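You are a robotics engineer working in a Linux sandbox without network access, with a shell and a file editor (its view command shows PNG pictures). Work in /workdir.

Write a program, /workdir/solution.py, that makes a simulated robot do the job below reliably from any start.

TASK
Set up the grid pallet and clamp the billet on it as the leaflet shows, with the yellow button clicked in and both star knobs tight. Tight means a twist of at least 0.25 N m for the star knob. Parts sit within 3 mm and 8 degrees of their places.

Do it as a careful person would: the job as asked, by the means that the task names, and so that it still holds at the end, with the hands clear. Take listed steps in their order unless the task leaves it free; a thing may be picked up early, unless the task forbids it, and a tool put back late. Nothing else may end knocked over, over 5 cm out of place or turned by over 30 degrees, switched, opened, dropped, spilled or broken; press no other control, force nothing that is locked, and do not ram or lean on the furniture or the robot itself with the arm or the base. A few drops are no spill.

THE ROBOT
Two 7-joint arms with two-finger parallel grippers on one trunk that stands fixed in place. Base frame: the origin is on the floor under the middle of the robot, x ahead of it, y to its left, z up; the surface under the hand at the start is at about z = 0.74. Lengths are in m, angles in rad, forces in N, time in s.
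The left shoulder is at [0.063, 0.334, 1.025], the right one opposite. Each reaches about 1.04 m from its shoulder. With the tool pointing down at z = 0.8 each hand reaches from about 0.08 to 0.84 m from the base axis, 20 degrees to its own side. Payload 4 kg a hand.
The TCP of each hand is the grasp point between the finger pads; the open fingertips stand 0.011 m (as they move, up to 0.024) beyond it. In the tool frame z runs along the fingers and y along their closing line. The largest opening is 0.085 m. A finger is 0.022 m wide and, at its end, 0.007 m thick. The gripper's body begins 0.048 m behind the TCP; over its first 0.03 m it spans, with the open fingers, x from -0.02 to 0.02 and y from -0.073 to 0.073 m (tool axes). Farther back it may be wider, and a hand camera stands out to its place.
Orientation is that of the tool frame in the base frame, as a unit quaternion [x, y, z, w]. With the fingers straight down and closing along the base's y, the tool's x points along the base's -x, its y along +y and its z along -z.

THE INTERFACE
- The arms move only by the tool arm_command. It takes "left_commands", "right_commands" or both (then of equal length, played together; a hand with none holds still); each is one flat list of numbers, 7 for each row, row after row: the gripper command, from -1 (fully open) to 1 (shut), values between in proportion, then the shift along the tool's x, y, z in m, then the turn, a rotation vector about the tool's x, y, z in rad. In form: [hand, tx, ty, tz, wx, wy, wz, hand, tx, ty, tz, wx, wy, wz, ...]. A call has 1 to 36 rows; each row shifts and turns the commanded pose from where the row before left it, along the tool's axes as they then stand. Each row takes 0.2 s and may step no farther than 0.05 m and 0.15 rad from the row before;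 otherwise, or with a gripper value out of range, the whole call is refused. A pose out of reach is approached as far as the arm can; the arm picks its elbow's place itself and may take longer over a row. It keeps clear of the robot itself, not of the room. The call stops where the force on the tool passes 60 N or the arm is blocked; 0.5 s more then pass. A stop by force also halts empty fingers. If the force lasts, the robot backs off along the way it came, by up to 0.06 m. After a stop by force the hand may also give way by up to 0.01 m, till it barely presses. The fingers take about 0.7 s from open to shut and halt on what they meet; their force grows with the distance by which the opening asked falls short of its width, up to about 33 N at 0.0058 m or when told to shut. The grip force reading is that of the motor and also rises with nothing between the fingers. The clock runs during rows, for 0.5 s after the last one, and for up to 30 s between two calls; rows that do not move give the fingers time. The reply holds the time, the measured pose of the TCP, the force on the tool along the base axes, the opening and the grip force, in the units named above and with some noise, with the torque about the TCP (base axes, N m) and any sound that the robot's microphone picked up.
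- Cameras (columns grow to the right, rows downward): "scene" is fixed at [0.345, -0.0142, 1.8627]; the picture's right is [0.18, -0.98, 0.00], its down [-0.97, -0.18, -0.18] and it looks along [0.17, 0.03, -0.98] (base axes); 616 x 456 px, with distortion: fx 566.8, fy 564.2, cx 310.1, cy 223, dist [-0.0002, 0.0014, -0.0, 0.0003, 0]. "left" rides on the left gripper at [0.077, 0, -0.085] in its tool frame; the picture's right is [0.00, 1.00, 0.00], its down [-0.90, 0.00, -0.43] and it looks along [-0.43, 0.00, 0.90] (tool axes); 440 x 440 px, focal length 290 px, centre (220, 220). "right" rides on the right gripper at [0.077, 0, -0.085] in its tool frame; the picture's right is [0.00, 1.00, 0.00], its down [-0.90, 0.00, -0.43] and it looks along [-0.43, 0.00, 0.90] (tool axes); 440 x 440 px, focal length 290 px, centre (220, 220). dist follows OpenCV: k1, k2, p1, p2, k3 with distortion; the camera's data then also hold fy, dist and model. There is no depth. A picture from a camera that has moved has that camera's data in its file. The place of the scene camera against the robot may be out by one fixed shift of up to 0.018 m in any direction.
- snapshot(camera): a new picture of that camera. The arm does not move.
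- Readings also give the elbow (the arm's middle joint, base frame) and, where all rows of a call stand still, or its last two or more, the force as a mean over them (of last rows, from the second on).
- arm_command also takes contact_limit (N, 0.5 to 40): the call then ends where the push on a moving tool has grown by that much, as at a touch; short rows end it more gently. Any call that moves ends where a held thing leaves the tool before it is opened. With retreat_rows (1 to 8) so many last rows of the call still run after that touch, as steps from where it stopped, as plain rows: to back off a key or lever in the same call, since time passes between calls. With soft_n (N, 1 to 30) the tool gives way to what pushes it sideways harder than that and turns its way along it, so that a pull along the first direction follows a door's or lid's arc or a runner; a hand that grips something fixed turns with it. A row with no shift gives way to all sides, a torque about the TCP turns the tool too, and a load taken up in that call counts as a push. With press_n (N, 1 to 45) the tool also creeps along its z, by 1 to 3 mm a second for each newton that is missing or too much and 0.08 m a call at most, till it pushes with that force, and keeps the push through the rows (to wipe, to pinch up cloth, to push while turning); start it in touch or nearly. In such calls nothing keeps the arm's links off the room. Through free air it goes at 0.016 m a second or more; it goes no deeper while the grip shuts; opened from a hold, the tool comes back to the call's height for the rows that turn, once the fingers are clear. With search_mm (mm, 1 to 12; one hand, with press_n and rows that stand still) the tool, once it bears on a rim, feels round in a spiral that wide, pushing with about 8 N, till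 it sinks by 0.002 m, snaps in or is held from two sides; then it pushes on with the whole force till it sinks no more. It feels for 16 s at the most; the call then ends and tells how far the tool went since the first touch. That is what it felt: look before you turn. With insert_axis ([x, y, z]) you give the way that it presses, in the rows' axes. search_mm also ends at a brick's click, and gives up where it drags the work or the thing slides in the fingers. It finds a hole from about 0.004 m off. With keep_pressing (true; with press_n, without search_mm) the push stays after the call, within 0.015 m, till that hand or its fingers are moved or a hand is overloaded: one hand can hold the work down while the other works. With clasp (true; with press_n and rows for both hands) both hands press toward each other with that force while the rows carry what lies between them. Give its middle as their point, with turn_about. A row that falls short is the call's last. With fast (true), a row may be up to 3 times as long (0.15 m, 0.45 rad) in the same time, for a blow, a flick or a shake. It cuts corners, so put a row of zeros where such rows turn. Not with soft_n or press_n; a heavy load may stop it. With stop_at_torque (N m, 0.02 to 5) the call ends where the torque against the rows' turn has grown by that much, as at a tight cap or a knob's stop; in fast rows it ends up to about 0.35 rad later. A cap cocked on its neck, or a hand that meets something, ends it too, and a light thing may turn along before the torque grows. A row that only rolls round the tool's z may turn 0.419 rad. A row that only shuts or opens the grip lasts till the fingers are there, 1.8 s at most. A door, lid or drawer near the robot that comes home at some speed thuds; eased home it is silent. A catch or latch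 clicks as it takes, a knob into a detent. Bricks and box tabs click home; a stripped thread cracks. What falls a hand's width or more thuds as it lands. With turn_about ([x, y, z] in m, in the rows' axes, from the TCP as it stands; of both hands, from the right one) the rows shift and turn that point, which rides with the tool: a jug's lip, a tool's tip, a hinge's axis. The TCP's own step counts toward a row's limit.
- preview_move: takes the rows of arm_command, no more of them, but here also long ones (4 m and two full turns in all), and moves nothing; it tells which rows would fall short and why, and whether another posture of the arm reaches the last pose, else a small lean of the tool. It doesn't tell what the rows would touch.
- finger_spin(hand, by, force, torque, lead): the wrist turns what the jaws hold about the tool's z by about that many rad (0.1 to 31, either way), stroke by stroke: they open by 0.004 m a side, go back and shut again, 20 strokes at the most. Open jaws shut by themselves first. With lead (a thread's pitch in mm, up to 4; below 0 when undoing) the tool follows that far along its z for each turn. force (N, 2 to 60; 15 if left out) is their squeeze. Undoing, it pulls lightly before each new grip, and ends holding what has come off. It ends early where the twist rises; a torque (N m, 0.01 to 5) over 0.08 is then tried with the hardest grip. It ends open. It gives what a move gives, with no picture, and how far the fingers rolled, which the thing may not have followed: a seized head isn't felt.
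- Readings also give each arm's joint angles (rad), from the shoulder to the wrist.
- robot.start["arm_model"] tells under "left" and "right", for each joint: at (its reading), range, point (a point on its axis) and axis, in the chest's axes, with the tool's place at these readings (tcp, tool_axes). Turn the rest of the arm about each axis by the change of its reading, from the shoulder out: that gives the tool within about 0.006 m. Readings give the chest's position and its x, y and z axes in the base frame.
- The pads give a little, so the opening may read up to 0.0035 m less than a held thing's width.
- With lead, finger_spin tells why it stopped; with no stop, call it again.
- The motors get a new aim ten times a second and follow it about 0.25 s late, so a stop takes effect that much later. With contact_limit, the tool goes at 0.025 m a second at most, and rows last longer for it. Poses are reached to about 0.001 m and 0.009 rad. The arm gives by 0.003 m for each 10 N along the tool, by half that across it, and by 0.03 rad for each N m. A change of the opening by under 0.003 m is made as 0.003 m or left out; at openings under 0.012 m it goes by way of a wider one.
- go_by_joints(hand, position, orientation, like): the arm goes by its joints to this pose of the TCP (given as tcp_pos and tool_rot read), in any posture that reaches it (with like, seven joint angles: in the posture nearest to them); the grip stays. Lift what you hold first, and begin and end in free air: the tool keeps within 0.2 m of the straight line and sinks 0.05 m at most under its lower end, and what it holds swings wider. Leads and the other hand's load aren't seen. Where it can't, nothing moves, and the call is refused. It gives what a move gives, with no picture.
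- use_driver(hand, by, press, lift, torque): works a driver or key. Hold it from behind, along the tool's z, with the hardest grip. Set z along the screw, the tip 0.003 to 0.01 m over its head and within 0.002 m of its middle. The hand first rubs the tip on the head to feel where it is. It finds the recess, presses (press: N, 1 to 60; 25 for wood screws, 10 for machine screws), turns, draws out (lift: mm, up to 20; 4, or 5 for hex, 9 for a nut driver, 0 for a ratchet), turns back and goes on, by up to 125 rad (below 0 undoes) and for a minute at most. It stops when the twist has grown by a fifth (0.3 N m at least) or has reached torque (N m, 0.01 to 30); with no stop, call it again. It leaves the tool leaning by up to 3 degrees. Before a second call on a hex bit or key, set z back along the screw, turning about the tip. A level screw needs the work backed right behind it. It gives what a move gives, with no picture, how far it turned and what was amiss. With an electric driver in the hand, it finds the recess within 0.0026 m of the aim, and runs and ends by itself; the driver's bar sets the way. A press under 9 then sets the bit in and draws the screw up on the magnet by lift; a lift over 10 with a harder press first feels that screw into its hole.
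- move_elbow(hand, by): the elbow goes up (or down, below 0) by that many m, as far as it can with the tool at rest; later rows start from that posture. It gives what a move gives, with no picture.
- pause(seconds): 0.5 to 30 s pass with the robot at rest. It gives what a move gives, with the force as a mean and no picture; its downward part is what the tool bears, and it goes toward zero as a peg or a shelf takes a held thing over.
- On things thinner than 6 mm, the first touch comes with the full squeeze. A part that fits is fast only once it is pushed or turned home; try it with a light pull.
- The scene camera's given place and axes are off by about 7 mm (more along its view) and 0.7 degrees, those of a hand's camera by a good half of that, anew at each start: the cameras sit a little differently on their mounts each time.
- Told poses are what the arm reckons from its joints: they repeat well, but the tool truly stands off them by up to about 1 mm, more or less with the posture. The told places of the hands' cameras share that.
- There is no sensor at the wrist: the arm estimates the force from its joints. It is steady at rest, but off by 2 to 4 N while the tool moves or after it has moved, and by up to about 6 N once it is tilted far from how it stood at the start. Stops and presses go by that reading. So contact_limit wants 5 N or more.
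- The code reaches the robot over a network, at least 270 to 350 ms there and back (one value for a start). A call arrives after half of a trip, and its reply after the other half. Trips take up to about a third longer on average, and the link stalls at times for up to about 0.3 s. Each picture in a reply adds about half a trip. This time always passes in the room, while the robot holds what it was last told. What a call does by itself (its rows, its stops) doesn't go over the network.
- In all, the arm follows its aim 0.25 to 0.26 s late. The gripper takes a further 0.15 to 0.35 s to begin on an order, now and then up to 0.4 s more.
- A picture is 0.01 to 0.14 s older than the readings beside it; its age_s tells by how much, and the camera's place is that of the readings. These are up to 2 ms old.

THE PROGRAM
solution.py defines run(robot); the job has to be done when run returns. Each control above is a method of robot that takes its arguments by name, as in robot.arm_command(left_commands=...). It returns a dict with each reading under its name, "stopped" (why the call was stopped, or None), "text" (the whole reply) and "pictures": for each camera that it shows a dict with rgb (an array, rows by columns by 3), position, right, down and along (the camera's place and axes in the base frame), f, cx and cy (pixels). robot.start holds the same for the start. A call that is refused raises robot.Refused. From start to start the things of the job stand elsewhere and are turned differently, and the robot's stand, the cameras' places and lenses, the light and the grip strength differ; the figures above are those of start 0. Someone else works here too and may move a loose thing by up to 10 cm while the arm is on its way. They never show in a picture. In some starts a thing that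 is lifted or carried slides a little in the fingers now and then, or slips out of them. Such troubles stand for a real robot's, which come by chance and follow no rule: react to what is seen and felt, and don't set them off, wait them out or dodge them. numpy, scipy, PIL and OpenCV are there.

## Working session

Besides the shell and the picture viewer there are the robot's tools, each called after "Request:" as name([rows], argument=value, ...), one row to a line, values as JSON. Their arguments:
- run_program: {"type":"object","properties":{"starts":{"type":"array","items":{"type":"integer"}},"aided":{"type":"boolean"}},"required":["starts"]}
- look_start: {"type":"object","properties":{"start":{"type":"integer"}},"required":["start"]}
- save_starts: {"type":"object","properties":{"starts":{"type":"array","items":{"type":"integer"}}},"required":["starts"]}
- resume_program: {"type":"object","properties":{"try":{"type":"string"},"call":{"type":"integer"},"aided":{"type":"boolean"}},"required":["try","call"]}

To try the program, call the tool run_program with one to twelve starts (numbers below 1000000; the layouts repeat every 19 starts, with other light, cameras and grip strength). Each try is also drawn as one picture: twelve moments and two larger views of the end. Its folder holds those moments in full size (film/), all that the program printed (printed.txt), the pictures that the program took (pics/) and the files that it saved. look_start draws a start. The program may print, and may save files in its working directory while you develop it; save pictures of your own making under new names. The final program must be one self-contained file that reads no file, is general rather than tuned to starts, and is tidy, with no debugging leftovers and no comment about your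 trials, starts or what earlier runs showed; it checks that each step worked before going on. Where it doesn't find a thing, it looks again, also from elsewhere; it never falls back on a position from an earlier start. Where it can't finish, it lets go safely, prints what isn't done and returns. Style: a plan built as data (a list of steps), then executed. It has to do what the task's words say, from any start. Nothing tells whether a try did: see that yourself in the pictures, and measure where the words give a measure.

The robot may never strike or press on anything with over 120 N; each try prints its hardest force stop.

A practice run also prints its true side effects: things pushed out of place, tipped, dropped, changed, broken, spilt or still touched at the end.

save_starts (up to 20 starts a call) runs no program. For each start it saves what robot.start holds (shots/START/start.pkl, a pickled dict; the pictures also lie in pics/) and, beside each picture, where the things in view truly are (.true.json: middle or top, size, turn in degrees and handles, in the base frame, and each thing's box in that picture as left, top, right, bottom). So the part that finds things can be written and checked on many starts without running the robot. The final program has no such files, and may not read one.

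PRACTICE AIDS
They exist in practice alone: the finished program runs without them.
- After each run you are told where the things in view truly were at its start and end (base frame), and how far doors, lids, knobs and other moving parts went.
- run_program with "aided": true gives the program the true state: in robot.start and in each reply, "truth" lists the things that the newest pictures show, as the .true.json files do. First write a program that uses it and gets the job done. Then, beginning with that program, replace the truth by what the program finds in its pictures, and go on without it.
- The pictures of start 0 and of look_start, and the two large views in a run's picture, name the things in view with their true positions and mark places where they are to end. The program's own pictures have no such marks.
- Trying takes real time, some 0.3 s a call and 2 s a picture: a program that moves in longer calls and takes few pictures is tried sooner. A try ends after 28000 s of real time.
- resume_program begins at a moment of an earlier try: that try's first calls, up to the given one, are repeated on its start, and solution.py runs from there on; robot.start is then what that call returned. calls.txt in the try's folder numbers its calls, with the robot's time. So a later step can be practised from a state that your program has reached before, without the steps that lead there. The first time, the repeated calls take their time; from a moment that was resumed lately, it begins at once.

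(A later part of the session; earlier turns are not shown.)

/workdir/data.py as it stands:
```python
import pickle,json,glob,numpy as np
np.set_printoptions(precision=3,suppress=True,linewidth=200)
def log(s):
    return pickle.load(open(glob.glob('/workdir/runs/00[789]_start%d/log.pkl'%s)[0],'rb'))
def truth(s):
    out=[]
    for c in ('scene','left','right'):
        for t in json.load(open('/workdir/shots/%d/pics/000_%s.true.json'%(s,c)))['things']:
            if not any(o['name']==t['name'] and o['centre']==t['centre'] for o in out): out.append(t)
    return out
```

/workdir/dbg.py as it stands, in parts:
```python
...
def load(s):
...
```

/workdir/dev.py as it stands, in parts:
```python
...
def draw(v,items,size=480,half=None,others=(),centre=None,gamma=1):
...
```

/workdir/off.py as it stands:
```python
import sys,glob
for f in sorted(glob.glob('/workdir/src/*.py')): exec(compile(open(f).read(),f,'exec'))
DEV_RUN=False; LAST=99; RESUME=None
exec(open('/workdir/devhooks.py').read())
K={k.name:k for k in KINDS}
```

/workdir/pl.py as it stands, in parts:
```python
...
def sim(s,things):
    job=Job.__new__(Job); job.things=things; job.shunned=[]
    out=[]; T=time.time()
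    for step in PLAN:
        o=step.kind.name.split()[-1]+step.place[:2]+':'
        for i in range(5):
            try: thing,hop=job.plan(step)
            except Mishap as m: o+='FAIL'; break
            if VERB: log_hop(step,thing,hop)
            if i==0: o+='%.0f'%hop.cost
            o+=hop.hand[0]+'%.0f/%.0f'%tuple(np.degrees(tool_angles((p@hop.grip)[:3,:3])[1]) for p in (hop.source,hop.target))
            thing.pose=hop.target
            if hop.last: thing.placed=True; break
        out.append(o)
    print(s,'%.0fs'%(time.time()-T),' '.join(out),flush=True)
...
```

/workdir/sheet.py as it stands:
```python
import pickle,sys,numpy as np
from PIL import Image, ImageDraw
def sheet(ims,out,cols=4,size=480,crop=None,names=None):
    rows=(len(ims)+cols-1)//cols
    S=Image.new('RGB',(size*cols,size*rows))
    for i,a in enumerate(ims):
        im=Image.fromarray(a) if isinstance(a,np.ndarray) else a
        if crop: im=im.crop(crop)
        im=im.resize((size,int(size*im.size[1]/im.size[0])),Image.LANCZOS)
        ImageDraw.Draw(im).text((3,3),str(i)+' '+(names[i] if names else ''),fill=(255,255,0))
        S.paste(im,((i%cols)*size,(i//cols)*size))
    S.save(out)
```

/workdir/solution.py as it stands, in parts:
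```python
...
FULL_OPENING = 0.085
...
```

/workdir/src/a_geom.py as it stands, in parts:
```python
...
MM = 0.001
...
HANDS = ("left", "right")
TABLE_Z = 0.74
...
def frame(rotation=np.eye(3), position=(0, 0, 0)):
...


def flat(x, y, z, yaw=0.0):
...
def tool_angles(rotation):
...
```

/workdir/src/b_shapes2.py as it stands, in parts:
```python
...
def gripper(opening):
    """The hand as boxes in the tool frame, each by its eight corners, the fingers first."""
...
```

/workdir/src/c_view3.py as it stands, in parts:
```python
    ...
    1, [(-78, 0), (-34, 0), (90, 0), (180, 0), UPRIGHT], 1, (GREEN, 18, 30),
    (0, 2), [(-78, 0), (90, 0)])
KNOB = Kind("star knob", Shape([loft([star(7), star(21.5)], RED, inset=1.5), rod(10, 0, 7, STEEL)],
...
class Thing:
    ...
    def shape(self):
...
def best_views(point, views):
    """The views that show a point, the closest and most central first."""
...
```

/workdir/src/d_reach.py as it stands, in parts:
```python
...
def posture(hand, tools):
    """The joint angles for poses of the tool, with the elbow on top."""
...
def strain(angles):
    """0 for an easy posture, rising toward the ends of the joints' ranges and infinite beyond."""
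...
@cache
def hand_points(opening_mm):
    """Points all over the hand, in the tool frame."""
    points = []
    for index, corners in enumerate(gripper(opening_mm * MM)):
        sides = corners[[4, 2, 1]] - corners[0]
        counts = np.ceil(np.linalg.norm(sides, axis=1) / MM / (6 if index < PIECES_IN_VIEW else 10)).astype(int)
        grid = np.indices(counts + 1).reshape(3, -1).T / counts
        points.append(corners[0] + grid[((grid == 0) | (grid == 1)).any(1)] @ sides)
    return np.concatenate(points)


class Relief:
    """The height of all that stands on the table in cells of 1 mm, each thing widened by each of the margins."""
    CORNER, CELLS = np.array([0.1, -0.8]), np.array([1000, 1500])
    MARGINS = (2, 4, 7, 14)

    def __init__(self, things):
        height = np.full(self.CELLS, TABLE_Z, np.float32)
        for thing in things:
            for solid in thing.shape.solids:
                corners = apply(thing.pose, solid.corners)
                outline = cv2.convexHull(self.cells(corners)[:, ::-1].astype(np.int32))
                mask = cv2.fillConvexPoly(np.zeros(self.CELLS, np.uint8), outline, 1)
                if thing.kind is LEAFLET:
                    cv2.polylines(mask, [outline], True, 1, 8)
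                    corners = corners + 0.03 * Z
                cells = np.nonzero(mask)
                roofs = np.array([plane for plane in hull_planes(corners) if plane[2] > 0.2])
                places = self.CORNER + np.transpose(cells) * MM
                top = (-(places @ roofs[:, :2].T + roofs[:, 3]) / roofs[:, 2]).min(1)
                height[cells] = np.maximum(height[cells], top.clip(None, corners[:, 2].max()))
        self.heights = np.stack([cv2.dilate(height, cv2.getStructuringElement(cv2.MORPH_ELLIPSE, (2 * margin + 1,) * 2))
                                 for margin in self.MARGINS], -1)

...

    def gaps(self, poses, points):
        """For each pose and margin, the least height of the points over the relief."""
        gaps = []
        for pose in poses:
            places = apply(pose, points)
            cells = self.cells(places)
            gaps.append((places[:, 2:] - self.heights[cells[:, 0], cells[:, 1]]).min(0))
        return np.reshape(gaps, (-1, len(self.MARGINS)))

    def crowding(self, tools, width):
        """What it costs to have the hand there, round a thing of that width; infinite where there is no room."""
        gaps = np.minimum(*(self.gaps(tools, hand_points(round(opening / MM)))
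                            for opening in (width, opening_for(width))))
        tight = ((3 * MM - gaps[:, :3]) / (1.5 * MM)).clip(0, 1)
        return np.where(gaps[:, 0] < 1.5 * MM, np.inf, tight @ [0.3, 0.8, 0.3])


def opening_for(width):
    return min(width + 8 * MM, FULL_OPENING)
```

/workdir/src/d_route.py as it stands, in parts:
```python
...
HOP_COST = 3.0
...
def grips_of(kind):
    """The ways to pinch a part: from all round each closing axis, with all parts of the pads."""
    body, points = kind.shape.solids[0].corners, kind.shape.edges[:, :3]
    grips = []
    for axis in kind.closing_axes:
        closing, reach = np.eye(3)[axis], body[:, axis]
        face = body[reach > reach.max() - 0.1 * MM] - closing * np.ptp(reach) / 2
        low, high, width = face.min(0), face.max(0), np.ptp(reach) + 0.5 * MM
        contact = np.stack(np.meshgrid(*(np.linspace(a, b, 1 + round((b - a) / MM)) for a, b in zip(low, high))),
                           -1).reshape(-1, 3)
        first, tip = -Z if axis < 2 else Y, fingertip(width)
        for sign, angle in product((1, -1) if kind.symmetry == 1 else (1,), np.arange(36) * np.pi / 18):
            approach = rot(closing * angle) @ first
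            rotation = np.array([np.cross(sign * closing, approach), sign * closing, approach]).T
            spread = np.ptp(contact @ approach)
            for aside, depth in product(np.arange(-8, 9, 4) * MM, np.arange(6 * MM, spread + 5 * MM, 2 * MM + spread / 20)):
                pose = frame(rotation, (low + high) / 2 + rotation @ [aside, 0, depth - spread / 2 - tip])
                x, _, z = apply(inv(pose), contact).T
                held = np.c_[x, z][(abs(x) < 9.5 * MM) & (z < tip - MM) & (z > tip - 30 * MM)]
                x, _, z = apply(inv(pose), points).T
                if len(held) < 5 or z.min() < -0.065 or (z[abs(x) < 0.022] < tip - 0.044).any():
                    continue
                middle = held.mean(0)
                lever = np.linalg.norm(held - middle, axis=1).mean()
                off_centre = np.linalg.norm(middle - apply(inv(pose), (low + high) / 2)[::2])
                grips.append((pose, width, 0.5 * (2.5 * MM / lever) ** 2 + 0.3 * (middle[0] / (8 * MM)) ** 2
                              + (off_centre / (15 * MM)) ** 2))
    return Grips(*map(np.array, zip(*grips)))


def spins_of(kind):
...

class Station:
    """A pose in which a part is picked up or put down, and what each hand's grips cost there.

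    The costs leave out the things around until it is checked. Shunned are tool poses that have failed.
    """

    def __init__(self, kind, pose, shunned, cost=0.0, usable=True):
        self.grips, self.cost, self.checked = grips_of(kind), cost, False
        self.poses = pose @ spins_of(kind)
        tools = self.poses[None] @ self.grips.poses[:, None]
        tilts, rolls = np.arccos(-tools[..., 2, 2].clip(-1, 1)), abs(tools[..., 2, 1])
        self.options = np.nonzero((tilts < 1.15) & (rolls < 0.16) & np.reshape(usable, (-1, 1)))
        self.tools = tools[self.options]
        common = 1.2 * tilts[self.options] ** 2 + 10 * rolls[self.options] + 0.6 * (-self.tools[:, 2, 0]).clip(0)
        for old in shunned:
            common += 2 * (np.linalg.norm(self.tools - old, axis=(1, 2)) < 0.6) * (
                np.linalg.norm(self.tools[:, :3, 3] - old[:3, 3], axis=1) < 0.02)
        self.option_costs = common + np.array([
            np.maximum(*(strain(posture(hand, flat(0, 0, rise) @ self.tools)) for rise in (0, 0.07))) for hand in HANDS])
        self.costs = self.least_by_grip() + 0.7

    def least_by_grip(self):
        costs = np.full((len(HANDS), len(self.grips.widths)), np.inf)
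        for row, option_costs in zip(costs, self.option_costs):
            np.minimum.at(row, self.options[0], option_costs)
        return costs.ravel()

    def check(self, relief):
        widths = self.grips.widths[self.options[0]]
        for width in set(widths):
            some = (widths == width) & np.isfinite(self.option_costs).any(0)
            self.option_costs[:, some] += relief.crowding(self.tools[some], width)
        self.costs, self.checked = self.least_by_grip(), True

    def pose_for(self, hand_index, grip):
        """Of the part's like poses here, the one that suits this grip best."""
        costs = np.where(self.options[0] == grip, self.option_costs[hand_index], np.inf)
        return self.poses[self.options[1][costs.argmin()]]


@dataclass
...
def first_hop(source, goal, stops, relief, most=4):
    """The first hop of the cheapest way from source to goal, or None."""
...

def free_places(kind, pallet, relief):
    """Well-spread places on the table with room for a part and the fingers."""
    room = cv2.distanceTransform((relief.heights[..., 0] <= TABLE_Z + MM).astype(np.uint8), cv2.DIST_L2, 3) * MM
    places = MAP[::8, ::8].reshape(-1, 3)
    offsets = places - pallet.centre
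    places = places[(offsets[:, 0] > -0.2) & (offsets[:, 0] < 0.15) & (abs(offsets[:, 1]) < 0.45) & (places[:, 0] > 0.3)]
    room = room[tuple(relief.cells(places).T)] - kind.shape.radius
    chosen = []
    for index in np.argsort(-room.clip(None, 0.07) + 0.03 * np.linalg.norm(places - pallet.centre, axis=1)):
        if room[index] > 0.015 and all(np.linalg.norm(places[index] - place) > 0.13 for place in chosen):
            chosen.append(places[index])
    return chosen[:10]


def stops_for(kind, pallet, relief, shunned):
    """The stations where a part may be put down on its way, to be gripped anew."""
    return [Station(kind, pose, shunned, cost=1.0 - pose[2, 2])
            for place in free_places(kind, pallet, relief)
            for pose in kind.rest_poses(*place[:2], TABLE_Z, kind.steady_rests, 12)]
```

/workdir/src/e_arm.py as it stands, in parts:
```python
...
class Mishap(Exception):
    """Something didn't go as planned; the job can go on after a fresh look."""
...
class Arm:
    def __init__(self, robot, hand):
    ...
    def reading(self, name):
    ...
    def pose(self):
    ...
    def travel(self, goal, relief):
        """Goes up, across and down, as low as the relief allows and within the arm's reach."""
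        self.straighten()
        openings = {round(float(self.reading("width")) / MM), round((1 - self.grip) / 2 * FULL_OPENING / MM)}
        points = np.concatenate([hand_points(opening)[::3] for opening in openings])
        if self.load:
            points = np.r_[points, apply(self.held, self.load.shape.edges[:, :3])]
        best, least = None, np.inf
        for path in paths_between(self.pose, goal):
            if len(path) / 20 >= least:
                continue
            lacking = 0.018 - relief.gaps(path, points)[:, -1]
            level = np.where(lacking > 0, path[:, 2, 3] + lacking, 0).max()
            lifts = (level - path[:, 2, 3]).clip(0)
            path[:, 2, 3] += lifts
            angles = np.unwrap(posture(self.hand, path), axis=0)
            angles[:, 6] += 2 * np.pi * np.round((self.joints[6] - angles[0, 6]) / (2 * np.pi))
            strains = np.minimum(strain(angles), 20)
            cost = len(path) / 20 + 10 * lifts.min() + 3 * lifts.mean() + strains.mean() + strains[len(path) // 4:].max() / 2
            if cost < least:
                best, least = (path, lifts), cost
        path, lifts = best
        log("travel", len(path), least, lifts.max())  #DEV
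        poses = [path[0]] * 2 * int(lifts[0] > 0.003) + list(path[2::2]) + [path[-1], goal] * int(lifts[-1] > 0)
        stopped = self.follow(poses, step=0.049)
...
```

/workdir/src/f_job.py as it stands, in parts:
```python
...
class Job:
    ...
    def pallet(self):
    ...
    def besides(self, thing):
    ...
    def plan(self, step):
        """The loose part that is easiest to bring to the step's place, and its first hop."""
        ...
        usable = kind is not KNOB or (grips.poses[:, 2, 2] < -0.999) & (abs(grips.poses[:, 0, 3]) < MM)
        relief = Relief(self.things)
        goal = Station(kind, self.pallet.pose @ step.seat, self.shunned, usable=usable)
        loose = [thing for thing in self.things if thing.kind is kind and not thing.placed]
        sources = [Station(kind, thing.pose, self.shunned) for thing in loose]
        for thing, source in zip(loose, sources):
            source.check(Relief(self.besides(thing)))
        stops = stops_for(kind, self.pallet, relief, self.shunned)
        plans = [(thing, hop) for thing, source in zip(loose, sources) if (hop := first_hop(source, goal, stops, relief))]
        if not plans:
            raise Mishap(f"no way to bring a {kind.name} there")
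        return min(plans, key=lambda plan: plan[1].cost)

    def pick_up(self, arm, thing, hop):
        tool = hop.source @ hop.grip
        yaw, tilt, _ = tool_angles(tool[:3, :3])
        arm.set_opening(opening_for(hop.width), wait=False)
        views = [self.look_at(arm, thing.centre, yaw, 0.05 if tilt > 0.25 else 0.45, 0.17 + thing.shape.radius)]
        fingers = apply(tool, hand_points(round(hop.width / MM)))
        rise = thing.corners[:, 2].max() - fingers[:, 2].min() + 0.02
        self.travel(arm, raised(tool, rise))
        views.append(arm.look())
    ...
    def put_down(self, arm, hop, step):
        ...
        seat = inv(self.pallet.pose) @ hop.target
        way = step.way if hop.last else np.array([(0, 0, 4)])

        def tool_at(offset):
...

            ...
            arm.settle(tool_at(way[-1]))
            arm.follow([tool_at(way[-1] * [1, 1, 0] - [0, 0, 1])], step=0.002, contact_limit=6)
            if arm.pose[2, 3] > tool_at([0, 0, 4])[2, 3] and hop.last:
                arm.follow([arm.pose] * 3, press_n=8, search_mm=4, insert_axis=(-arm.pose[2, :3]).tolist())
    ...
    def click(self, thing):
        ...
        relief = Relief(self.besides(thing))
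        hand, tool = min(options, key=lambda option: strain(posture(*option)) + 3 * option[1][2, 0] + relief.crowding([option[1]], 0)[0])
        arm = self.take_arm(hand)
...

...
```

```bash
cd /workdir; export OMP_NUM_THREADS=1 OPENBLAS_NUM_THREADS=1
python3 - <<'E'
p='src/d_reach.py'; s=open(p).read()
a=s.index('@cache\ndef hand_points'); b=s.index('class Relief')
s=s[:a]+'''@cache
def hand_points(*openings):
    """Points all over the hand at these openings (mm), in the tool frame."""
    points = []
    for opening in openings:
        for index, corners in enumerate(gripper(opening * MM)):
            sides = corners[[4, 2, 1]] - corners[0]
            counts = np.ceil(np.linalg.norm(sides, axis=1) / MM / (7 if index < PIECES_IN_VIEW else 11)).astype(int)
            grid = np.indices(counts + 1).reshape(3, -1).T / counts
            points.append(corners[0] + grid[((grid == 0) | (grid == 1)).any(1)] @ sides)
    return np.unique(np.concatenate(points), axis=0)


def pinch_points(width):
    """The points of the hand while it closes on a thing of that width."""
    return hand_points(round(width / MM), round(opening_for(width) / MM))


'''+s[b:]
s=s.replace("""    def __init__(self, things):
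        height = np.full(self.CELLS, TABLE_Z, np.float32)""","""    def __init__(self, things, floor=TABLE_Z):
        height = np.full(self.CELLS, floor, np.float32)""")
s=s.replace("for margin in self.MARGINS], -1)","for margin in self.MARGINS])")
a=s.index('    def gaps(self'); b=s.index('def opening_for')
s=s[:a]+'''    def gaps(self, poses, points):
        """For each pose and margin, the least height of the points over the relief."""
        gaps, heights = np.zeros((len(poses), len(self.MARGINS))), self.heights.reshape(len(self.MARGINS), -1)
        poses, points = np.float32(poses), np.float32(np.r_[points.T, np.ones((1, len(points)))])
        batch = 1 + 30000 // points.shape[1]
        for first in range(0, len(poses), batch):
            x, y, z = np.moveaxis(poses[first:first + batch, :3] @ points, 1, 0)
            row, column = (((along - np.float32(corner)) / MM + 0.5).clip(0, count - 1).astype(int)
                           for along, corner, count in zip((x, y), self.CORNER, self.CELLS))
            gaps[first:first + batch] = (z - heights.take(row * self.CELLS[1] + column, axis=1)).min(-1).T
        return gaps

    def crowding(self, tools, width):
        """What it costs to have the hand there, round a thing of that width; infinite where there is no room."""
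        gaps = self.gaps(tools, pinch_points(width)[::13])
        hopeful = gaps[:, 0] >= 1.5 * MM
        gaps[hopeful] = self.gaps(tools[hopeful], pinch_points(width))
        tight = ((3 * MM - gaps[:, :3]) / (1.5 * MM)).clip(0, 1)
        return np.where(gaps[:, 0] < 1.5 * MM, np.inf, tight @ [0.3, 0.8, 0.3])


'''+s[b:]
open(p,'w').write(s)
p='src/d_route.py'; s=open(p).read()
s=s.replace("relief.heights[..., 0]","relief.heights[0]").replace("np.arange(6 * MM, spread + 5 * MM, 2 * MM + spread / 20)","np.arange(5.5 * MM, spread + 5 * MM, MM + spread / 10)")
open(p,'w').write(s)
p='src/c_view3.py'; s=open(p).read()
s=s.replace("(0, 2), [(-78, 0), (90, 0)])","(0, 2), [(-78, 0), (-34, 0), (90, 0)])")
open(p,'w').write(s)
p='src/e_arm.py'; s=open(p).read()
s=s.replace("""        openings = {round(float(self.reading("width")) / MM), round((1 - self.grip) / 2 * FULL_OPENING / MM)}
        points = np.concatenate([hand_points(opening)[::3] for opening in openings])
""","""        points = hand_points(round(self.reading("width") / MM), round((1 - self.grip) / 2 * FULL_OPENING / MM))[::3]
""")
open(p,'w').write(s)
p='src/f_job.py'; s=open(p).read()
a=s.index('        relief = Relief(self.things)\n        goal'); b=s.index('    def pick_up')
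s=s[:a]+'''        goal = Station(kind, self.pallet.pose @ step.seat, self.shunned, usable=usable)
        sources = {thing: Station(kind, thing.pose, self.shunned)
                   for thing in self.things if thing.kind is kind and not thing.placed}
        reliefs = {thing: Relief(self.besides(thing), min(TABLE_Z, thing.corners[:, 2].min())) for thing in sources}
        plans = []
        for direct in (True, False):
            stops = [] if direct else stops_for(kind, self.pallet, Relief(self.things), self.shunned)
            for thing in sorted(sources, key=lambda thing: (sources[thing].costs + goal.costs).min()):
                hop = first_hop(sources[thing], goal, stops, reliefs[thing])
                plans += [(thing, hop)] if hop else []
                if hop and hop.cost < HOP_COST + 1.2:
                    break
            if any(hop.cost < 2 * HOP_COST + 1 for _, hop in plans):
                break
        if not plans:
            raise Mishap(f"no way to bring a {kind.name} there")
        return min(plans, key=lambda plan: plan[1].cost)

'''+s[b:]
s=s.replace("hand_points(round(hop.width / MM))","pinch_points(hop.width)").replace("relief.crowding([option[1]], 0)[0]","relief.crowding(option[1][None], 0)[0]")
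open(p,'w').write(s)
E
timeout 550 python3 pl.py 17 0 5 6 7 8 9 10 > v/o1.txt 2>&1 & timeout 550 python3 pl.py 11 12 13 14 15 16 18 > v/o2.txt 2>&1; wait; cat v/o1.txt v/o2.txt
```

```text
17 21s padC3:4r0/0 padE3:4r-0/0 padC2:6r20/20 padE2:5l10/10 pinB2:4r0/0 pinC4:3r0/0 pinE4:3r-0/0 postA3:4r30/30 postG3:4l10/10 buttonG5:9l-30/60l-0/0 billetth:3r0/0 jawC1:9r-8/36r34/0 clampB3:3r-0/0 clampF3:4r20/20 washerB3:7l20/20 washerF3:7l10/10 knobB3:3r0/0 knobF3:4r0/0
0 20s padC3:4r0/0 padE3:4r-0/0 padC2:4l0/-0 padE2:5l0/-0 pinB2:4r0/-0 pinC4:3r0/0 pinE4:3r-0/-0 postA3:3l-0/0 postG3:6l-30/60 buttonG5:13r10/10l-40/50r-0/0 billetth:3l0/0 jawC1:5r-48/30 clampB3:3l0/-0 clampF3:3l-0/0 washerB3:6r-0/0 washerF3:6r-0/0 knobB3:5r-0/0 knobF3:6r10/10r-0/0
5 19s padC3:4r0/0 padE3:4r-0/-0 padC2:4l0/0 padE2:4r-0/0 pinB2:4r0/0 pinC4:3l-0/0 pinE4:3l-0/0 postA3:3r10/10 postG3:6r60/-30 buttonG5:14r-10/-10r-40/50l-0/0 billetth:3l-0/0 jawC1:5r-10/-10 clampB3:3r-0/-0 clampF3:3l0/-0 washerB3:6r0/0 washerF3:6r-0/0 knobB3:3r-0/0 knobF3:3l0/0
6 22s padC3:4l0/0 padE3:4l0/0 padC2:4r0/-0 padE2:FAIL pinB2:4r0/-0 pinC4:3r-0/-0 pinE4:3r-0/-0 postA3:3l0/0 postG3:3l-0/0 buttonG5:14r-10/-10l-40/50r-0/-0 billetth:3l0/0 jawC1:8r28/-50 clampB3:3r0/-0 clampF3:3r-0/-0 washerB3:5l0/0 washerF3:6l-0/0 knobB3:3r-0/-0 knobF3:3l0/0
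7 18s padC3:4l0/0 padE3:4l0/0 padC2:4l0/-0 padE2:4l-0/-0 pinB2:4r0/-0 pinC4:3r0/-0 pinE4:3r10/10 postA3:3l0/0 postG3:3l-0/0 buttonG5:11l-30/60r-0/-0 billetth:3r-0/-0 jawC1:6l38/-40 clampB3:3l-0/0 clampF3:4l0/-0 washerB3:6l-0/0 washerF3:6l-0/0 knobB3:3r0/-0 knobF3:3r0/-0
8 18s padC3:4r0/0 padE3:4l0/-0 padC2:4l0/0 padE2:5r10/10 pinB2:4l10/10 pinC4:3l0/-0 pinE4:3r0/0 postA3:3l0/0 postG3:3l-0/-0 buttonG5:9l-40/50r-0/0 billetth:3r-0/0 jawC1:5r-48/30 clampB3:3l0/0 clampF3:3l0/-0 washerB3:6r0/0 washerF3:7l20/20 knobB3:3r-0/0 knobF3:3l0/-0
9 20s padC3:4r0/0 padE3:4r0/0 padC2:4r0/-0 padE2:5l20/20 pinB2:4r0/-0 pinC4:3r0/-0 pinE4:3r10/10 postA3:3r0/-0 postG3:3r0/0 buttonG5:10r-30/60r-0/-0 billetth:3r0/0 jawC1:8r2/46l-14/20 clampB3:3r0/-0 clampF3:3r-0/-0 washerB3:6r-0/-0 washerF3:7l20/20 knobB3:3r-0/-0 knobF3:3r-0/-0
10 18s padC3:4r0/0 padE3:4r0/0 padC2:4r0/-0 padE2:5r10/10 pinB2:4r-0/-0 pinC4:3r-0/-0 pinE4:3r-0/-0 postA3:3l0/-0 postG3:3l-0/-0 buttonG5:9r-30/60r-0/-0 billetth:3l-0/-0 jawC1:4l-4/30 clampB3:3r-0/0 clampF3:3r-0/0 washerB3:5l0/0 washerF3:6l0/-0 knobB3:3l-0/-0 knobF3:4r-0/-0
11 18s padC3:4l0/0 padE3:4l0/0 padC2:5l-10/-10 padE2:7l18/-50 pinB2:4l0/0 pinC4:3l0/0 pinE4:3l-0/0 postA3:3l-0/0 postG3:6l-30/60 buttonG5:10r-30/60l-0/0 billetth:3r0/-0 jawC1:6l48/-30 clampB3:3r0/-0 clampF3:3l0/-0 washerB3:6l-0/0 washerF3:6r0/0 knobB3:3r0/0 knobF3:3r0/0
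12 18s padC3:4r-0/0 padE3:5r10/10 padC2:4l-0/-0 padE2:5l10/10 pinB2:4r0/-0 pinC4:3r0/-0 pinE4:3r0/-0 postA3:3l-0/0 postG3:4r20/20 buttonG5:9r-40/50r-0/-0 billetth:3r0/0 jawC1:8r-18/26l-14/20 clampB3:3r0/0 clampF3:3r0/0 washerB3:6r0/-0 washerF3:7r10/10 knobB3:3r-0/-0 knobF3:3r0/-0
13 16s padC3:4l0/0 padE3:4r0/-0 padC2:4l-0/-0 padE2:4l0/-0 pinB2:3r0/0 pinC4:3r0/-0 pinE4:3r0/-0 postA3:3l0/0 postG3:4l-0/0 buttonG5:9l-30/60r-0/-0 billetth:3l0/0 jawC1:6r-48/30 clampB3:3l-0/0 clampF3:3r0/0 washerB3:5l0/0 washerF3:5l0/0 knobB3:3r0/-0 knobF3:3r0/-0
14 15s padC3:4r0/0 padE3:4r-0/0 padC2:4r-0/-0 padE2:5l10/10 pinB2:4r10/10 pinC4:3r-0/-0 pinE4:4r-10/-10 postA3:3l-0/-0 postG3:3r10/10 buttonG5:FAIL billetth:3r0/0 jawC1:6l-28/50 clampB3:3r-0/-0 clampF3:3r0/-0 washerB3:6r0/-0 washerF3:7l20/20 knobB3:3r0/-0 knobF3:3r0/-0
15 19s padC3:4r-0/0 padE3:4r0/0 padC2:5l10/10 padE2:FAIL pinB2:4r0/-0 pinC4:3r0/-0 pinE4:3r10/10 postA3:3r10/10 postG3:4r30/30 buttonG5:FAIL billetth:3r-0/0 jawC1:8r2/46l-14/20 clampB3:3r0/-0 clampF3:3r0/0 washerB3:7l10/10 washerF3:8l20/20 knobB3:3r0/-0 knobF3:3r0/-0
16 19s padC3:4l0/0 padE3:4r0/0 padC2:4l0/0 padE2:4l0/0 pinB2:4r10/10 pinC4:3r0/0 pinE4:3r10/10 postA3:3r0/-0 postG3:3r0/0 buttonG5:9r-40/50r-0/0 billetth:3l0/0 jawC1:7r-18/26l-14/20 clampB3:3r0/-0 clampF3:3r0/-0 washerB3:6r0/0 washerF3:6r0/0 knobB3:3r0/-0 knobF3:5r-0/0
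18 20s padC3:4l0/0 padE3:4r0/0 padC2:4l-0/-0 padE2:5l-0/-0 pinB2:4r0/-0 pinC4:3r0/-0 pinE4:4l10/10 postA3:3l-0/0 postG3:3r-0/0 buttonG5:11r-30/60r-0/-0 billetth:3l0/0 jawC1:8r8/-36l-14/20 clampB3:3l-0/0 clampF3:4l10/10 washerB3:6l0/0 washerF3:6r-0/0 knobB3:3r0/-0 knobF3:6r10/10r-0/0
```

```bash
cd /workdir; export OMP_NUM_THREADS=1 OPENBLAS_NUM_THREADS=1
python3 - <<'E'
p='src/d_route.py'; s=open(p).read()
a=s.index('class Station'); b=s.index('def free_places')
s=s[:a]+'''class Station:
    """A pose in which a part is picked up or put down, and what each hand's grips cost there.

    The costs leave out the things around until it is checked. Where the fingers lack room, the part
    may be let go a drop above it. Shunned are poses of the tool that have failed.
    """

    def __init__(self, kind, pose, shunned, cost=0.0, drop=0.0, usable=True):
        self.grips, self.cost, self.checked = grips_of(kind), cost, False
        poses, drops = zip(*product(pose @ spins_of(kind), sorted({0.0, drop})))
        tools = np.array(poses)[None] @ self.grips.poses[:, None]
        tools[..., 2, 3] += drops
        tilts, rolls = np.arccos(-tools[..., 2, 2].clip(-1, 1)), abs(tools[..., 2, 1])
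        options = np.nonzero((tilts < 1.15) & (rolls < 0.16) & np.reshape(usable, (-1, 1)))
        self.grip, self.tools, self.poses, self.drops = options[0], tools[options], np.array(poses)[options[1]], np.array(drops)[options[1]]
        common = 1.2 * tilts[options] ** 2 + 10 * rolls[options] + 0.6 * (-self.tools[:, 2, 0]).clip(0) + 400 * self.drops
        for old in shunned:
            common += 2 * (np.linalg.norm(self.tools - old, axis=(1, 2)) < 0.6) * (
                np.linalg.norm(self.tools[:, :3, 3] - old[:3, 3], axis=1) < 0.02)
        self.costs = common + np.array([
            np.maximum(*(strain(posture(hand, flat(0, 0, rise) @ self.tools)) for rise in (0, 0.07))) for hand in HANDS])
        self.tabulate(0.7)

    def tabulate(self, doubt):
        """The least cost of putting down and of picking up, for each hand and grip."""
        tables = np.full((2, len(HANDS), len(self.grips.widths)), np.inf)
        for table, costs in zip(tables, (self.costs, np.where(self.drops > 0, np.inf, self.costs))):
            for row, values in zip(table, costs):
                np.minimum.at(row, self.grip, values + doubt)
        self.putting, self.picking = tables.reshape(2, -1)

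    def check(self, relief):
        widths = self.grips.widths[self.grip]
        for width in set(widths):
            some = (widths == width) & np.isfinite(self.costs).any(0)
            self.costs[:, some] += relief.crowding(self.tools[some], width)
        self.checked = True
        self.tabulate(0)

    def best(self, hand_index, grip):
        """Of the part's like poses here, the one that suits a grip best, and the drop."""
        index = np.where(self.grip == grip, self.costs[hand_index], np.inf).argmin()
        return self.poses[index], self.drops[index]


@dataclass
class Hop:
    hand: str
    grip: np.ndarray        # the tool's pose in the part's frame
    width: float
    source: np.ndarray      # the part's poses
    target: np.ndarray
    drop: float
    last: bool
    cost: float             # of all hops up to the goal


def first_hop(source, goal, stops, relief, most=4):
    """The first hop of the cheapest way from source to goal, or None."""
    stations, grips = [source, goal, *stops], source.grips
    while True:
        putting = np.array([station.putting + station.cost + np.inf * (station is source or 0.0 and 1) if station is source
                            else station.putting + station.cost for station in stations])
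        picking = np.array([station.picking for station in stations]) + np.tile(grips.costs, len(HANDS)) + HOP_COST
        to_go, ways = np.where(np.arange(len(stations)) == 1, 0, np.inf), {1: []}
        for _ in range(most):
            onward = putting + to_go[:, None]
            totals = picking + onward.min(0)
            choices = totals.argmin(1)
            targets = onward.argmin(0)[choices]
            ways |= {index: [(choices[index], targets[index])] + ways[targets[index]]
                     for index in np.flatnonzero(totals.min(1) < to_go)}
            to_go = np.minimum(to_go, totals.min(1))
        if 0 not in ways:
            return None
        unchecked = [station for station in (source, *(stations[index] for _, index in ways[0])) if not station.checked]
        if not unchecked:
            break
        unchecked[0].check(relief)
    (hand_index, grip), target = divmod(ways[0][0][0], len(grips.widths)), stations[ways[0][0][1]]
    return Hop(HANDS[hand_index], grips.poses[grip], grips.widths[grip], source.best(hand_index, grip)[0],
               *target.best(hand_index, grip), target is goal, to_go[0])


'''+s[b:]
s=s.replace("""np.array([station.putting + station.cost + np.inf * (station is source or 0.0 and 1) if station is source
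                            else station.putting + station.cost for station in stations])""","np.array([station.putting + station.cost for station in stations])")
s=s.replace("Station(kind, pose, shunned, cost=1.0 - pose[2, 2])","Station(kind, pose, shunned, 1 - pose[2, 2], 6 * MM * (kind.symmetry == 0 and pose[2, 2] < 0.5))")
open(p,'w').write(s)
p='src/f_job.py'; s=open(p).read()
s=s.replace("self.shunned, usable=usable)","self.shunned, drop=4 * MM * (kind in (PAD, BUTTON)), usable=usable)")
s=s.replace("Station(kind, thing.pose, self.shunned)","Station(kind, thing.pose, self.shunned, np.inf)")
s=s.replace("(sources[thing].costs + goal.costs)","(sources[thing].picking + goal.putting)")
s=s.replace("tool_at(way[-1] * [1, 1, 0] - [0, 0, 1])","tool_at([*way[-1][:2], hop.drop / MM or -1])")
s=s.replace("np.array([(0, 0, 4)])","np.array([(0, 0, 4 + hop.drop / MM)])").replace("tool_at([0, 0, 4])","tool_at([0, 0, 3.5 + hop.drop / MM / 2])")
s=s.replace("            if arm.pose[2, 3] < tool_at([0, 0, 3.5 + hop.drop / MM / 2])[2, 3]:","            if arm.pose[2, 3] < tool_at([0, 0, 3.5 + hop.drop / MM / 2])[2, 3] or not hop.last:")
open(p,'w').write(s)
s=open('pl.py').read().replace("            thing.pose=hop.target","            o+='d' if hop.drop else ''\n            thing.pose=hop.target").replace("        out.append(o)","        if i or 'FAIL' in o or hop.cost>4.6 and step.kind is not WASHER: out.append(o)")
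open('pl.py','w').write(s)
E
timeout 550 python3 pl.py 17 0 5 6 7 8 9 10 > v/o1.txt 2>&1 & timeout 550 python3 pl.py 11 12 13 14 15 16 18 > v/o2.txt 2>&1; wait; cat v/o1.txt v/o2.txt
```

```text
17 24s padC2:6r20/20 padE2:5l10/10 buttonG5:9l-30/60l-0/0 jawC1:9r-8/36r34/0
0 22s postG3:6l-30/60 buttonG5:12r10/10l60/-30d jawC1:5r-48/30 knobB3:5r-0/0 knobF3:6r10/10r-0/0
5 20s postG3:6r60/-30 buttonG5:13r-10/-10l60/-30d jawC1:5r-10/-10
6 27s padE2:21r60/-30dr60/-30d buttonG5:13r-10/-10l60/-30d jawC1:8r28/-50
7 19s buttonG5:11l-30/60r-0/-0 jawC1:6l38/-40
8 17s buttonG5:8l60/-30d jawC1:5r-48/30
9 21s padE2:5l20/20 buttonG5:10r-30/60r-0/-0 jawC1:8r2/46l-14/20
10 19s buttonG5:9r-30/60r-0/-0
11 21s padC2:5l-10/-10 padE2:7l18/-50 postG3:6l-30/60 buttonG5:10r-30/60l-0/0 jawC1:6l48/-30
12 19s buttonG5:9r60/-30d jawC1:8r-18/26l-14/20
13 18s buttonG5:9l-30/60r-0/-0 jawC1:6r-48/30
14 18s padE2:5l10/10 buttonG5:FAIL jawC1:6l-28/50
15 22s padE2:FAIL buttonG5:FAIL jawC1:8r2/46l-14/20
16 20s buttonG5:9r60/-30d jawC1:7r-18/26l-14/20 knobF3:5r-0/0
18 21s buttonG5:11r-30/60r-0/-0 jawC1:8r8/-36l-14/20 knobF3:6r10/10r-0/0
```

```bash
cd /workdir; export OMP_NUM_THREADS=1 OPENBLAS_NUM_THREADS=1
cat > t9.py <<'E'
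from off import *
import dbg
from sheet import sheet
from dev import draw
ims=[]
for s,kind in ((14,BUTTON),(15,BUTTON),(15,PAD)):
    things=[Thing(K[n],p,su) for n,p,su in pickle.load(open('v/known%s.pkl'%s,'rb'))]
    t=[t for t in things if t.kind is kind][-1]
    S=Station(kind,t.pose,[]); print(s,t.centre,t.pose[:3,2],t.pose[:3,1],t.support,t.corners[:,2].min(),len(S.tools),np.isfinite(S.costs).sum(1))
    S.check(Relief([o for o in things if o is not t],min(TABLE_Z,t.corners[:,2].min())))
    for h in (0,1): print(sorted({tuple(np.degrees(tool_angles(x[:3,:3])).round().tolist()) for x in S.tools[np.isfinite(S.costs[h])]}))
    V,_=dbg.load(s)
    ims+=[draw(v,[(t.shape,t.pose)],size=300,half=50) for v in best_views(t.centre,V)[:2]]
sheet(ims,'v/a.png',6,300)
E
python3 t9.py; python3 -c "
from data import *
for s in (14,15):
  for t in truth(s):
    if 'pad' in t['name'] or 'button' in t['name']: print(s,t['name'],t['centre'],t['tilt'],t['foot_top_z'])"
```

```text
14 [ 0.447 -0.353  0.75 ] [-0.958  0.286 -0.   ] [-0.286 -0.958  0.   ] 0.6893544532580926 0.7400827263118542 476 [218  91]
[]
[]
15 [ 0.617 -0.309  0.75 ] [-0.564 -0.826  0.   ] [ 0.826 -0.564  0.   ] 0.6529751971017522 0.7400153996507172 476 [  0 346]
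[]
[]
15 [0.684 0.079 0.773] [ 0.  0. -1.] [0.005 1.    0.   ] 0.505047821974663 0.7611834999475504 11592 [6021 3202]
[(-170.0, -50.0, -0.0), (-170.0, -40.0, -0.0), (-170.0, -30.0, -0.0), (-170.0, -20.0, -0.0), (-170.0, -10.0, -0.0), (-170.0, -0.0, -0.0), (-160.0, -50.0, -0.0), (-160.0, -40.0, -0.0), (-160.0, -30.0, -0.0), (-160.0, -20.0, -0.0), (-160.0, -10.0, -0.0), (-160.0, -0.0, -0.0), (-160.0, 10.0, -0.0), (-150.0, -50.0, -0.0), (-150.0, -40.0, -0.0), (-150.0, -30.0, -0.0), (-150.0, -20.0, -0.0), (-150.0, -10.0, -0.0), (-150.0, -0.0, -0.0), (-150.0, 10.0, -0.0), (-140.0, -50.0, -0.0), (-140.0, -40.0, -0.0), (-140.0, -30.0, -0.0), (-140.0, -20.0, -0.0), (-140.0, -10.0, -0.0), (-140.0, -0.0, -0.0), (-140.0, 10.0, -0.0), (-130.0, -50.0, 0.0), (-130.0, -40.0, 0.0), (-130.0, -30.0, 0.0), (-130.0, -20.0, 0.0), (-130.0, -10.0, 0.0), (-130.0, -0.0, 0.0), (-130.0, 10.0, 0.0), (-130.0, 20.0, 0.0), (-120.0, -40.0, 0.0), (-120.0, -30.0, 0.0), (-120.0, -20.0, 0.0), (-120.0, -10.0, 0.0), (-120.0, -0.0, 0.0), (-120.0, 10.0, 0.0), (-120.0, 20.0, 0.0), (-120.0, 30.0, 0.0), (-110.0, -40.0, 0.0), (-110.0, -30.0, 0.0), (-110.0, -20.0, 0.0), (-110.0, -10.0, 0.0), (-110.0, -0.0, 0.0), (-110.0, 10.0, 0.0), (-110.0, 20.0, 0.0), (-110.0, 30.0, 0.0), (-110.0, 40.0, 0.0), (-110.0, 50.0, 0.0), (-100.0, -20.0, 0.0), (-100.0, -10.0, 0.0), (-100.0, -0.0, 0.0), (-100.0, 10.0, 0.0), (-100.0, 20.0, 0.0), (-100.0, 30.0, 0.0), (-100.0, 40.0, 0.0), (-100.0, 50.0, 0.0), (-90.0, -10.0, 0.0), (-90.0, -0.0, 0.0), (-90.0, 10.0, 0.0), (-90.0, 20.0, 0.0), (-90.0, 30.0, 0.0), (-90.0, 40.0, 0.0), (-90.0, 50.0, 0.0), (-80.0, -10.0, 0.0), (-80.0, -0.0, 0.0), (-80.0, 10.0, 0.0), (-80.0, 20.0, 0.0), (-80.0, 30.0, 0.0), (-80.0, 40.0, 0.0), (-80.0, 50.0, 0.0), (-70.0, -10.0, 0.0), (-70.0, -0.0, 0.0), (-70.0, 10.0, 0.0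), (-70.0, 20.0, 0.0), (-70.0, 30.0, 0.0), (-70.0, 40.0, 0.0), (-70.0, 50.0, 0.0), (-60.0, -10.0, 0.0), (-60.0, -0.0, 0.0), (-60.0, 10.0, 0.0), (-60.0, 20.0, 0.0), (-60.0, 30.0, 0.0), (-60.0, 40.0, 0.0), (-60.0, 50.0, 0.0), (-50.0, -0.0, 0.0), (-50.0, 10.0, 0.0), (-50.0, 20.0, 0.0), (-50.0, 30.0, 0.0), (-50.0, 40.0, 0.0), (-40.0, 0.0, 0.0), (-40.0, 10.0, 0.0), (-40.0, 20.0, 0.0), (-40.0, 30.0, 0.0), (-30.0, 0.0, 0.0), (-30.0, 10.0, 0.0), (-30.0, 20.0, 0.0), (-20.0, 0.0, 0.0), (-20.0, 10.0, 0.0), (-20.0, 20.0, 0.0), (-10.0, 0.0, 0.0), (-10.0, 10.0, 0.0), (-10.0, 20.0, 0.0), (-0.0, 0.0, 0.0), (-0.0, 10.0, 0.0), (-0.0, 20.0, 0.0), (-0.0, 30.0, 0.0), (-0.0, 40.0, 0.0), (10.0, 0.0, 0.0), (10.0, 10.0, 0.0), (10.0, 20.0, 0.0), (10.0, 30.0, 0.0), (10.0, 40.0, 0.0), (10.0, 50.0, 0.0), (20.0, -10.0, 0.0), (20.0, 0.0, 0.0), (20.0, 10.0, 0.0), (20.0, 20.0, 0.0), (20.0, 30.0, 0.0), (20.0, 40.0, 0.0), (20.0, 50.0, 0.0), (30.0, -10.0, 0.0), (30.0, 0.0, 0.0), (30.0, 10.0, 0.0), (30.0, 20.0, 0.0), (30.0, 30.0, 0.0), (30.0, 40.0, 0.0), (30.0, 50.0, 0.0), (40.0, -10.0, 0.0), (40.0, 0.0, 0.0), (40.0, 10.0, 0.0), (40.0, 20.0, 0.0), (40.0, 30.0, 0.0), (40.0, 40.0, 0.0), (40.0, 50.0, 0.0), (50.0, -20.0, -0.0), (50.0, -10.0, -0.0), (50.0, 0.0, -0.0), (50.0, 10.0, -0.0), (50.0, 20.0, -0.0), (50.0, 30.0, -0.0), (50.0, 40.0, -0.0), (50.0, 50.0, -0.0), (60.0, -30.0, -0.0), (60.0, -20.0, -0.0), (60.0, -10.0, -0.0), (60.0, 0.0, -0.0), (60.0, 10.0, -0.0), (60.0, 20.0, -0.0), (60.0, 30.0, -0.0), (60.0, 40.0, -0.0), (60.0, 50.0, -0.0), (70.0, -50.0, -0.0), (70.0, -40.0, -0.0), (70.0, -30.0, -0.0), (70.0, -20.0, -0.0), (70.0, -10.0, -0.0), (70.0, 0.0, -0.0), (70.0, 10.0, -0.0), (70.0, 20.0, -0.0), (70.0, 30.0, -0.0), (70.0, 40.0, -0.0), (70.0, 50.0, -0.0), (80.0, -50.0, -0.0), (80.0, -40.0, -0.0), (80.0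, -30.0, -0.0), (80.0, -20.0, -0.0), (80.0, -10.0, -0.0), (80.0, 0.0, -0.0), (80.0, 10.0, -0.0), (80.0, 20.0, -0.0), (90.0, -40.0, -0.0), (90.0, -30.0, -0.0), (90.0, -20.0, -0.0), (90.0, -10.0, -0.0), (90.0, 0.0, -0.0), (90.0, 10.0, -0.0), (100.0, -40.0, -0.0), (100.0, -30.0, -0.0), (100.0, -20.0, -0.0), (100.0, -10.0, -0.0), (100.0, 0.0, -0.0), (100.0, 10.0, -0.0), (110.0, -50.0, -0.0), (110.0, -40.0, -0.0), (110.0, -30.0, -0.0), (110.0, -20.0, -0.0), (110.0, -10.0, -0.0), (110.0, 0.0, -0.0), (110.0, 10.0, -0.0), (120.0, -40.0, -0.0), (120.0, -30.0, -0.0), (120.0, -20.0, -0.0), (120.0, -10.0, -0.0), (120.0, 0.0, -0.0), (120.0, 10.0, -0.0), (130.0, -40.0, -0.0), (130.0, -30.0, -0.0), (130.0, -20.0, -0.0), (130.0, -10.0, -0.0), (130.0, 0.0, -0.0), (140.0, -30.0, -0.0), (140.0, -20.0, -0.0), (140.0, -10.0, -0.0), (180.0, -40.0, -0.0), (180.0, -30.0, -0.0), (180.0, -20.0, -0.0), (180.0, -10.0, -0.0), (180.0, -0.0, -0.0)]
[(-170.0, -40.0, -0.0), (-170.0, -30.0, -0.0), (-170.0, -20.0, -0.0), (-170.0, -10.0, -0.0), (-160.0, -30.0, -0.0), (-130.0, -40.0, 0.0), (-130.0, -30.0, 0.0), (-130.0, -20.0, 0.0), (-120.0, -40.0, 0.0), (-120.0, -30.0, 0.0), (-120.0, -20.0, 0.0), (-120.0, -10.0, 0.0), (-110.0, -40.0, 0.0), (-110.0, -30.0, 0.0), (-110.0, -20.0, 0.0), (-110.0, -10.0, 0.0), (-100.0, -40.0, 0.0), (-100.0, -30.0, 0.0), (-100.0, -20.0, 0.0), (-100.0, -10.0, 0.0), (-90.0, -40.0, 0.0), (-90.0, -30.0, 0.0), (-90.0, -20.0, 0.0), (-90.0, -10.0, 0.0), (-80.0, -40.0, 0.0), (-80.0, -30.0, 0.0), (-80.0, -20.0, 0.0), (-40.0, 30.0, 0.0), (-40.0, 40.0, 0.0), (-40.0, 50.0, 0.0), (-30.0, 20.0, 0.0), (-30.0, 30.0, 0.0), (-30.0, 40.0, 0.0), (-30.0, 50.0, 0.0), (-20.0, 10.0, 0.0), (-20.0, 20.0, 0.0), (-20.0, 30.0, 0.0), (-20.0, 40.0, 0.0), (-20.0, 50.0, 0.0), (-10.0, 10.0, 0.0), (-10.0, 20.0, 0.0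), (-10.0, 30.0, 0.0), (-10.0, 40.0, 0.0), (-10.0, 50.0, 0.0), (-0.0, 10.0, 0.0), (-0.0, 20.0, 0.0), (-0.0, 30.0, 0.0), (-0.0, 40.0, 0.0), (-0.0, 50.0, 0.0), (10.0, 10.0, 0.0), (10.0, 20.0, 0.0), (10.0, 30.0, 0.0), (10.0, 40.0, 0.0), (20.0, 10.0, 0.0), (20.0, 20.0, 0.0), (20.0, 30.0, 0.0), (30.0, 10.0, 0.0), (30.0, 20.0, 0.0), (30.0, 30.0, 0.0), (40.0, 10.0, 0.0), (40.0, 20.0, 0.0), (40.0, 30.0, 0.0), (50.0, 10.0, -0.0), (50.0, 20.0, -0.0), (50.0, 30.0, -0.0), (50.0, 40.0, -0.0), (60.0, 10.0, -0.0), (60.0, 20.0, -0.0), (60.0, 30.0, -0.0), (60.0, 40.0, -0.0), (60.0, 50.0, -0.0), (70.0, 10.0, -0.0), (70.0, 20.0, -0.0), (70.0, 30.0, -0.0), (70.0, 40.0, -0.0), (70.0, 50.0, -0.0), (80.0, 10.0, -0.0), (80.0, 20.0, -0.0), (80.0, 30.0, -0.0), (80.0, 40.0, -0.0), (80.0, 50.0, -0.0), (90.0, 10.0, -0.0), (90.0, 20.0, -0.0), (90.0, 30.0, -0.0), (90.0, 40.0, -0.0), (90.0, 50.0, -0.0), (100.0, 20.0, -0.0), (100.0, 30.0, -0.0), (100.0, 40.0, -0.0), (100.0, 50.0, -0.0), (140.0, -50.0, -0.0), (140.0, -40.0, -0.0), (140.0, -30.0, -0.0), (150.0, -50.0, -0.0), (150.0, -40.0, -0.0), (150.0, -30.0, -0.0), (150.0, -20.0, -0.0), (160.0, -50.0, -0.0), (160.0, -40.0, -0.0), (160.0, -30.0, -0.0), (160.0, -20.0, -0.0), (160.0, -10.0, -0.0), (170.0, -50.0, -0.0), (170.0, -40.0, -0.0), (170.0, -30.0, -0.0), (170.0, -20.0, -0.0), (170.0, -10.0, -0.0), (180.0, -50.0, -0.0), (180.0, -40.0, -0.0), (180.0, -30.0, -0.0), (180.0, -20.0, -0.0), (180.0, -10.0, -0.0)]
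14 rest pad [0.465, 0.143, 0.751] 0 [0.74, 0.763]
14 rest pad [0.365, 0.017, 0.751] 0 [0.74, 0.763]
14 rest pad [0.345, -0.019, 0.751] 0 [0.74, 0.763]
14 rest pad [0.704, 0.301, 0.751] 0 [0.74, 0.763]
15 rest pad [0.506, 0.027, 0.751] 0 [0.74, 0.763]
15 rest pad [0.684, 0.079, 0.763] 0 [0.751, 0.774]
15 rest pad [0.671, 0.285, 0.751] 0 [0.74, 0.763]
15 rest pad [0.548, 0.009, 0.751] 0 [0.74, 0.763]
```

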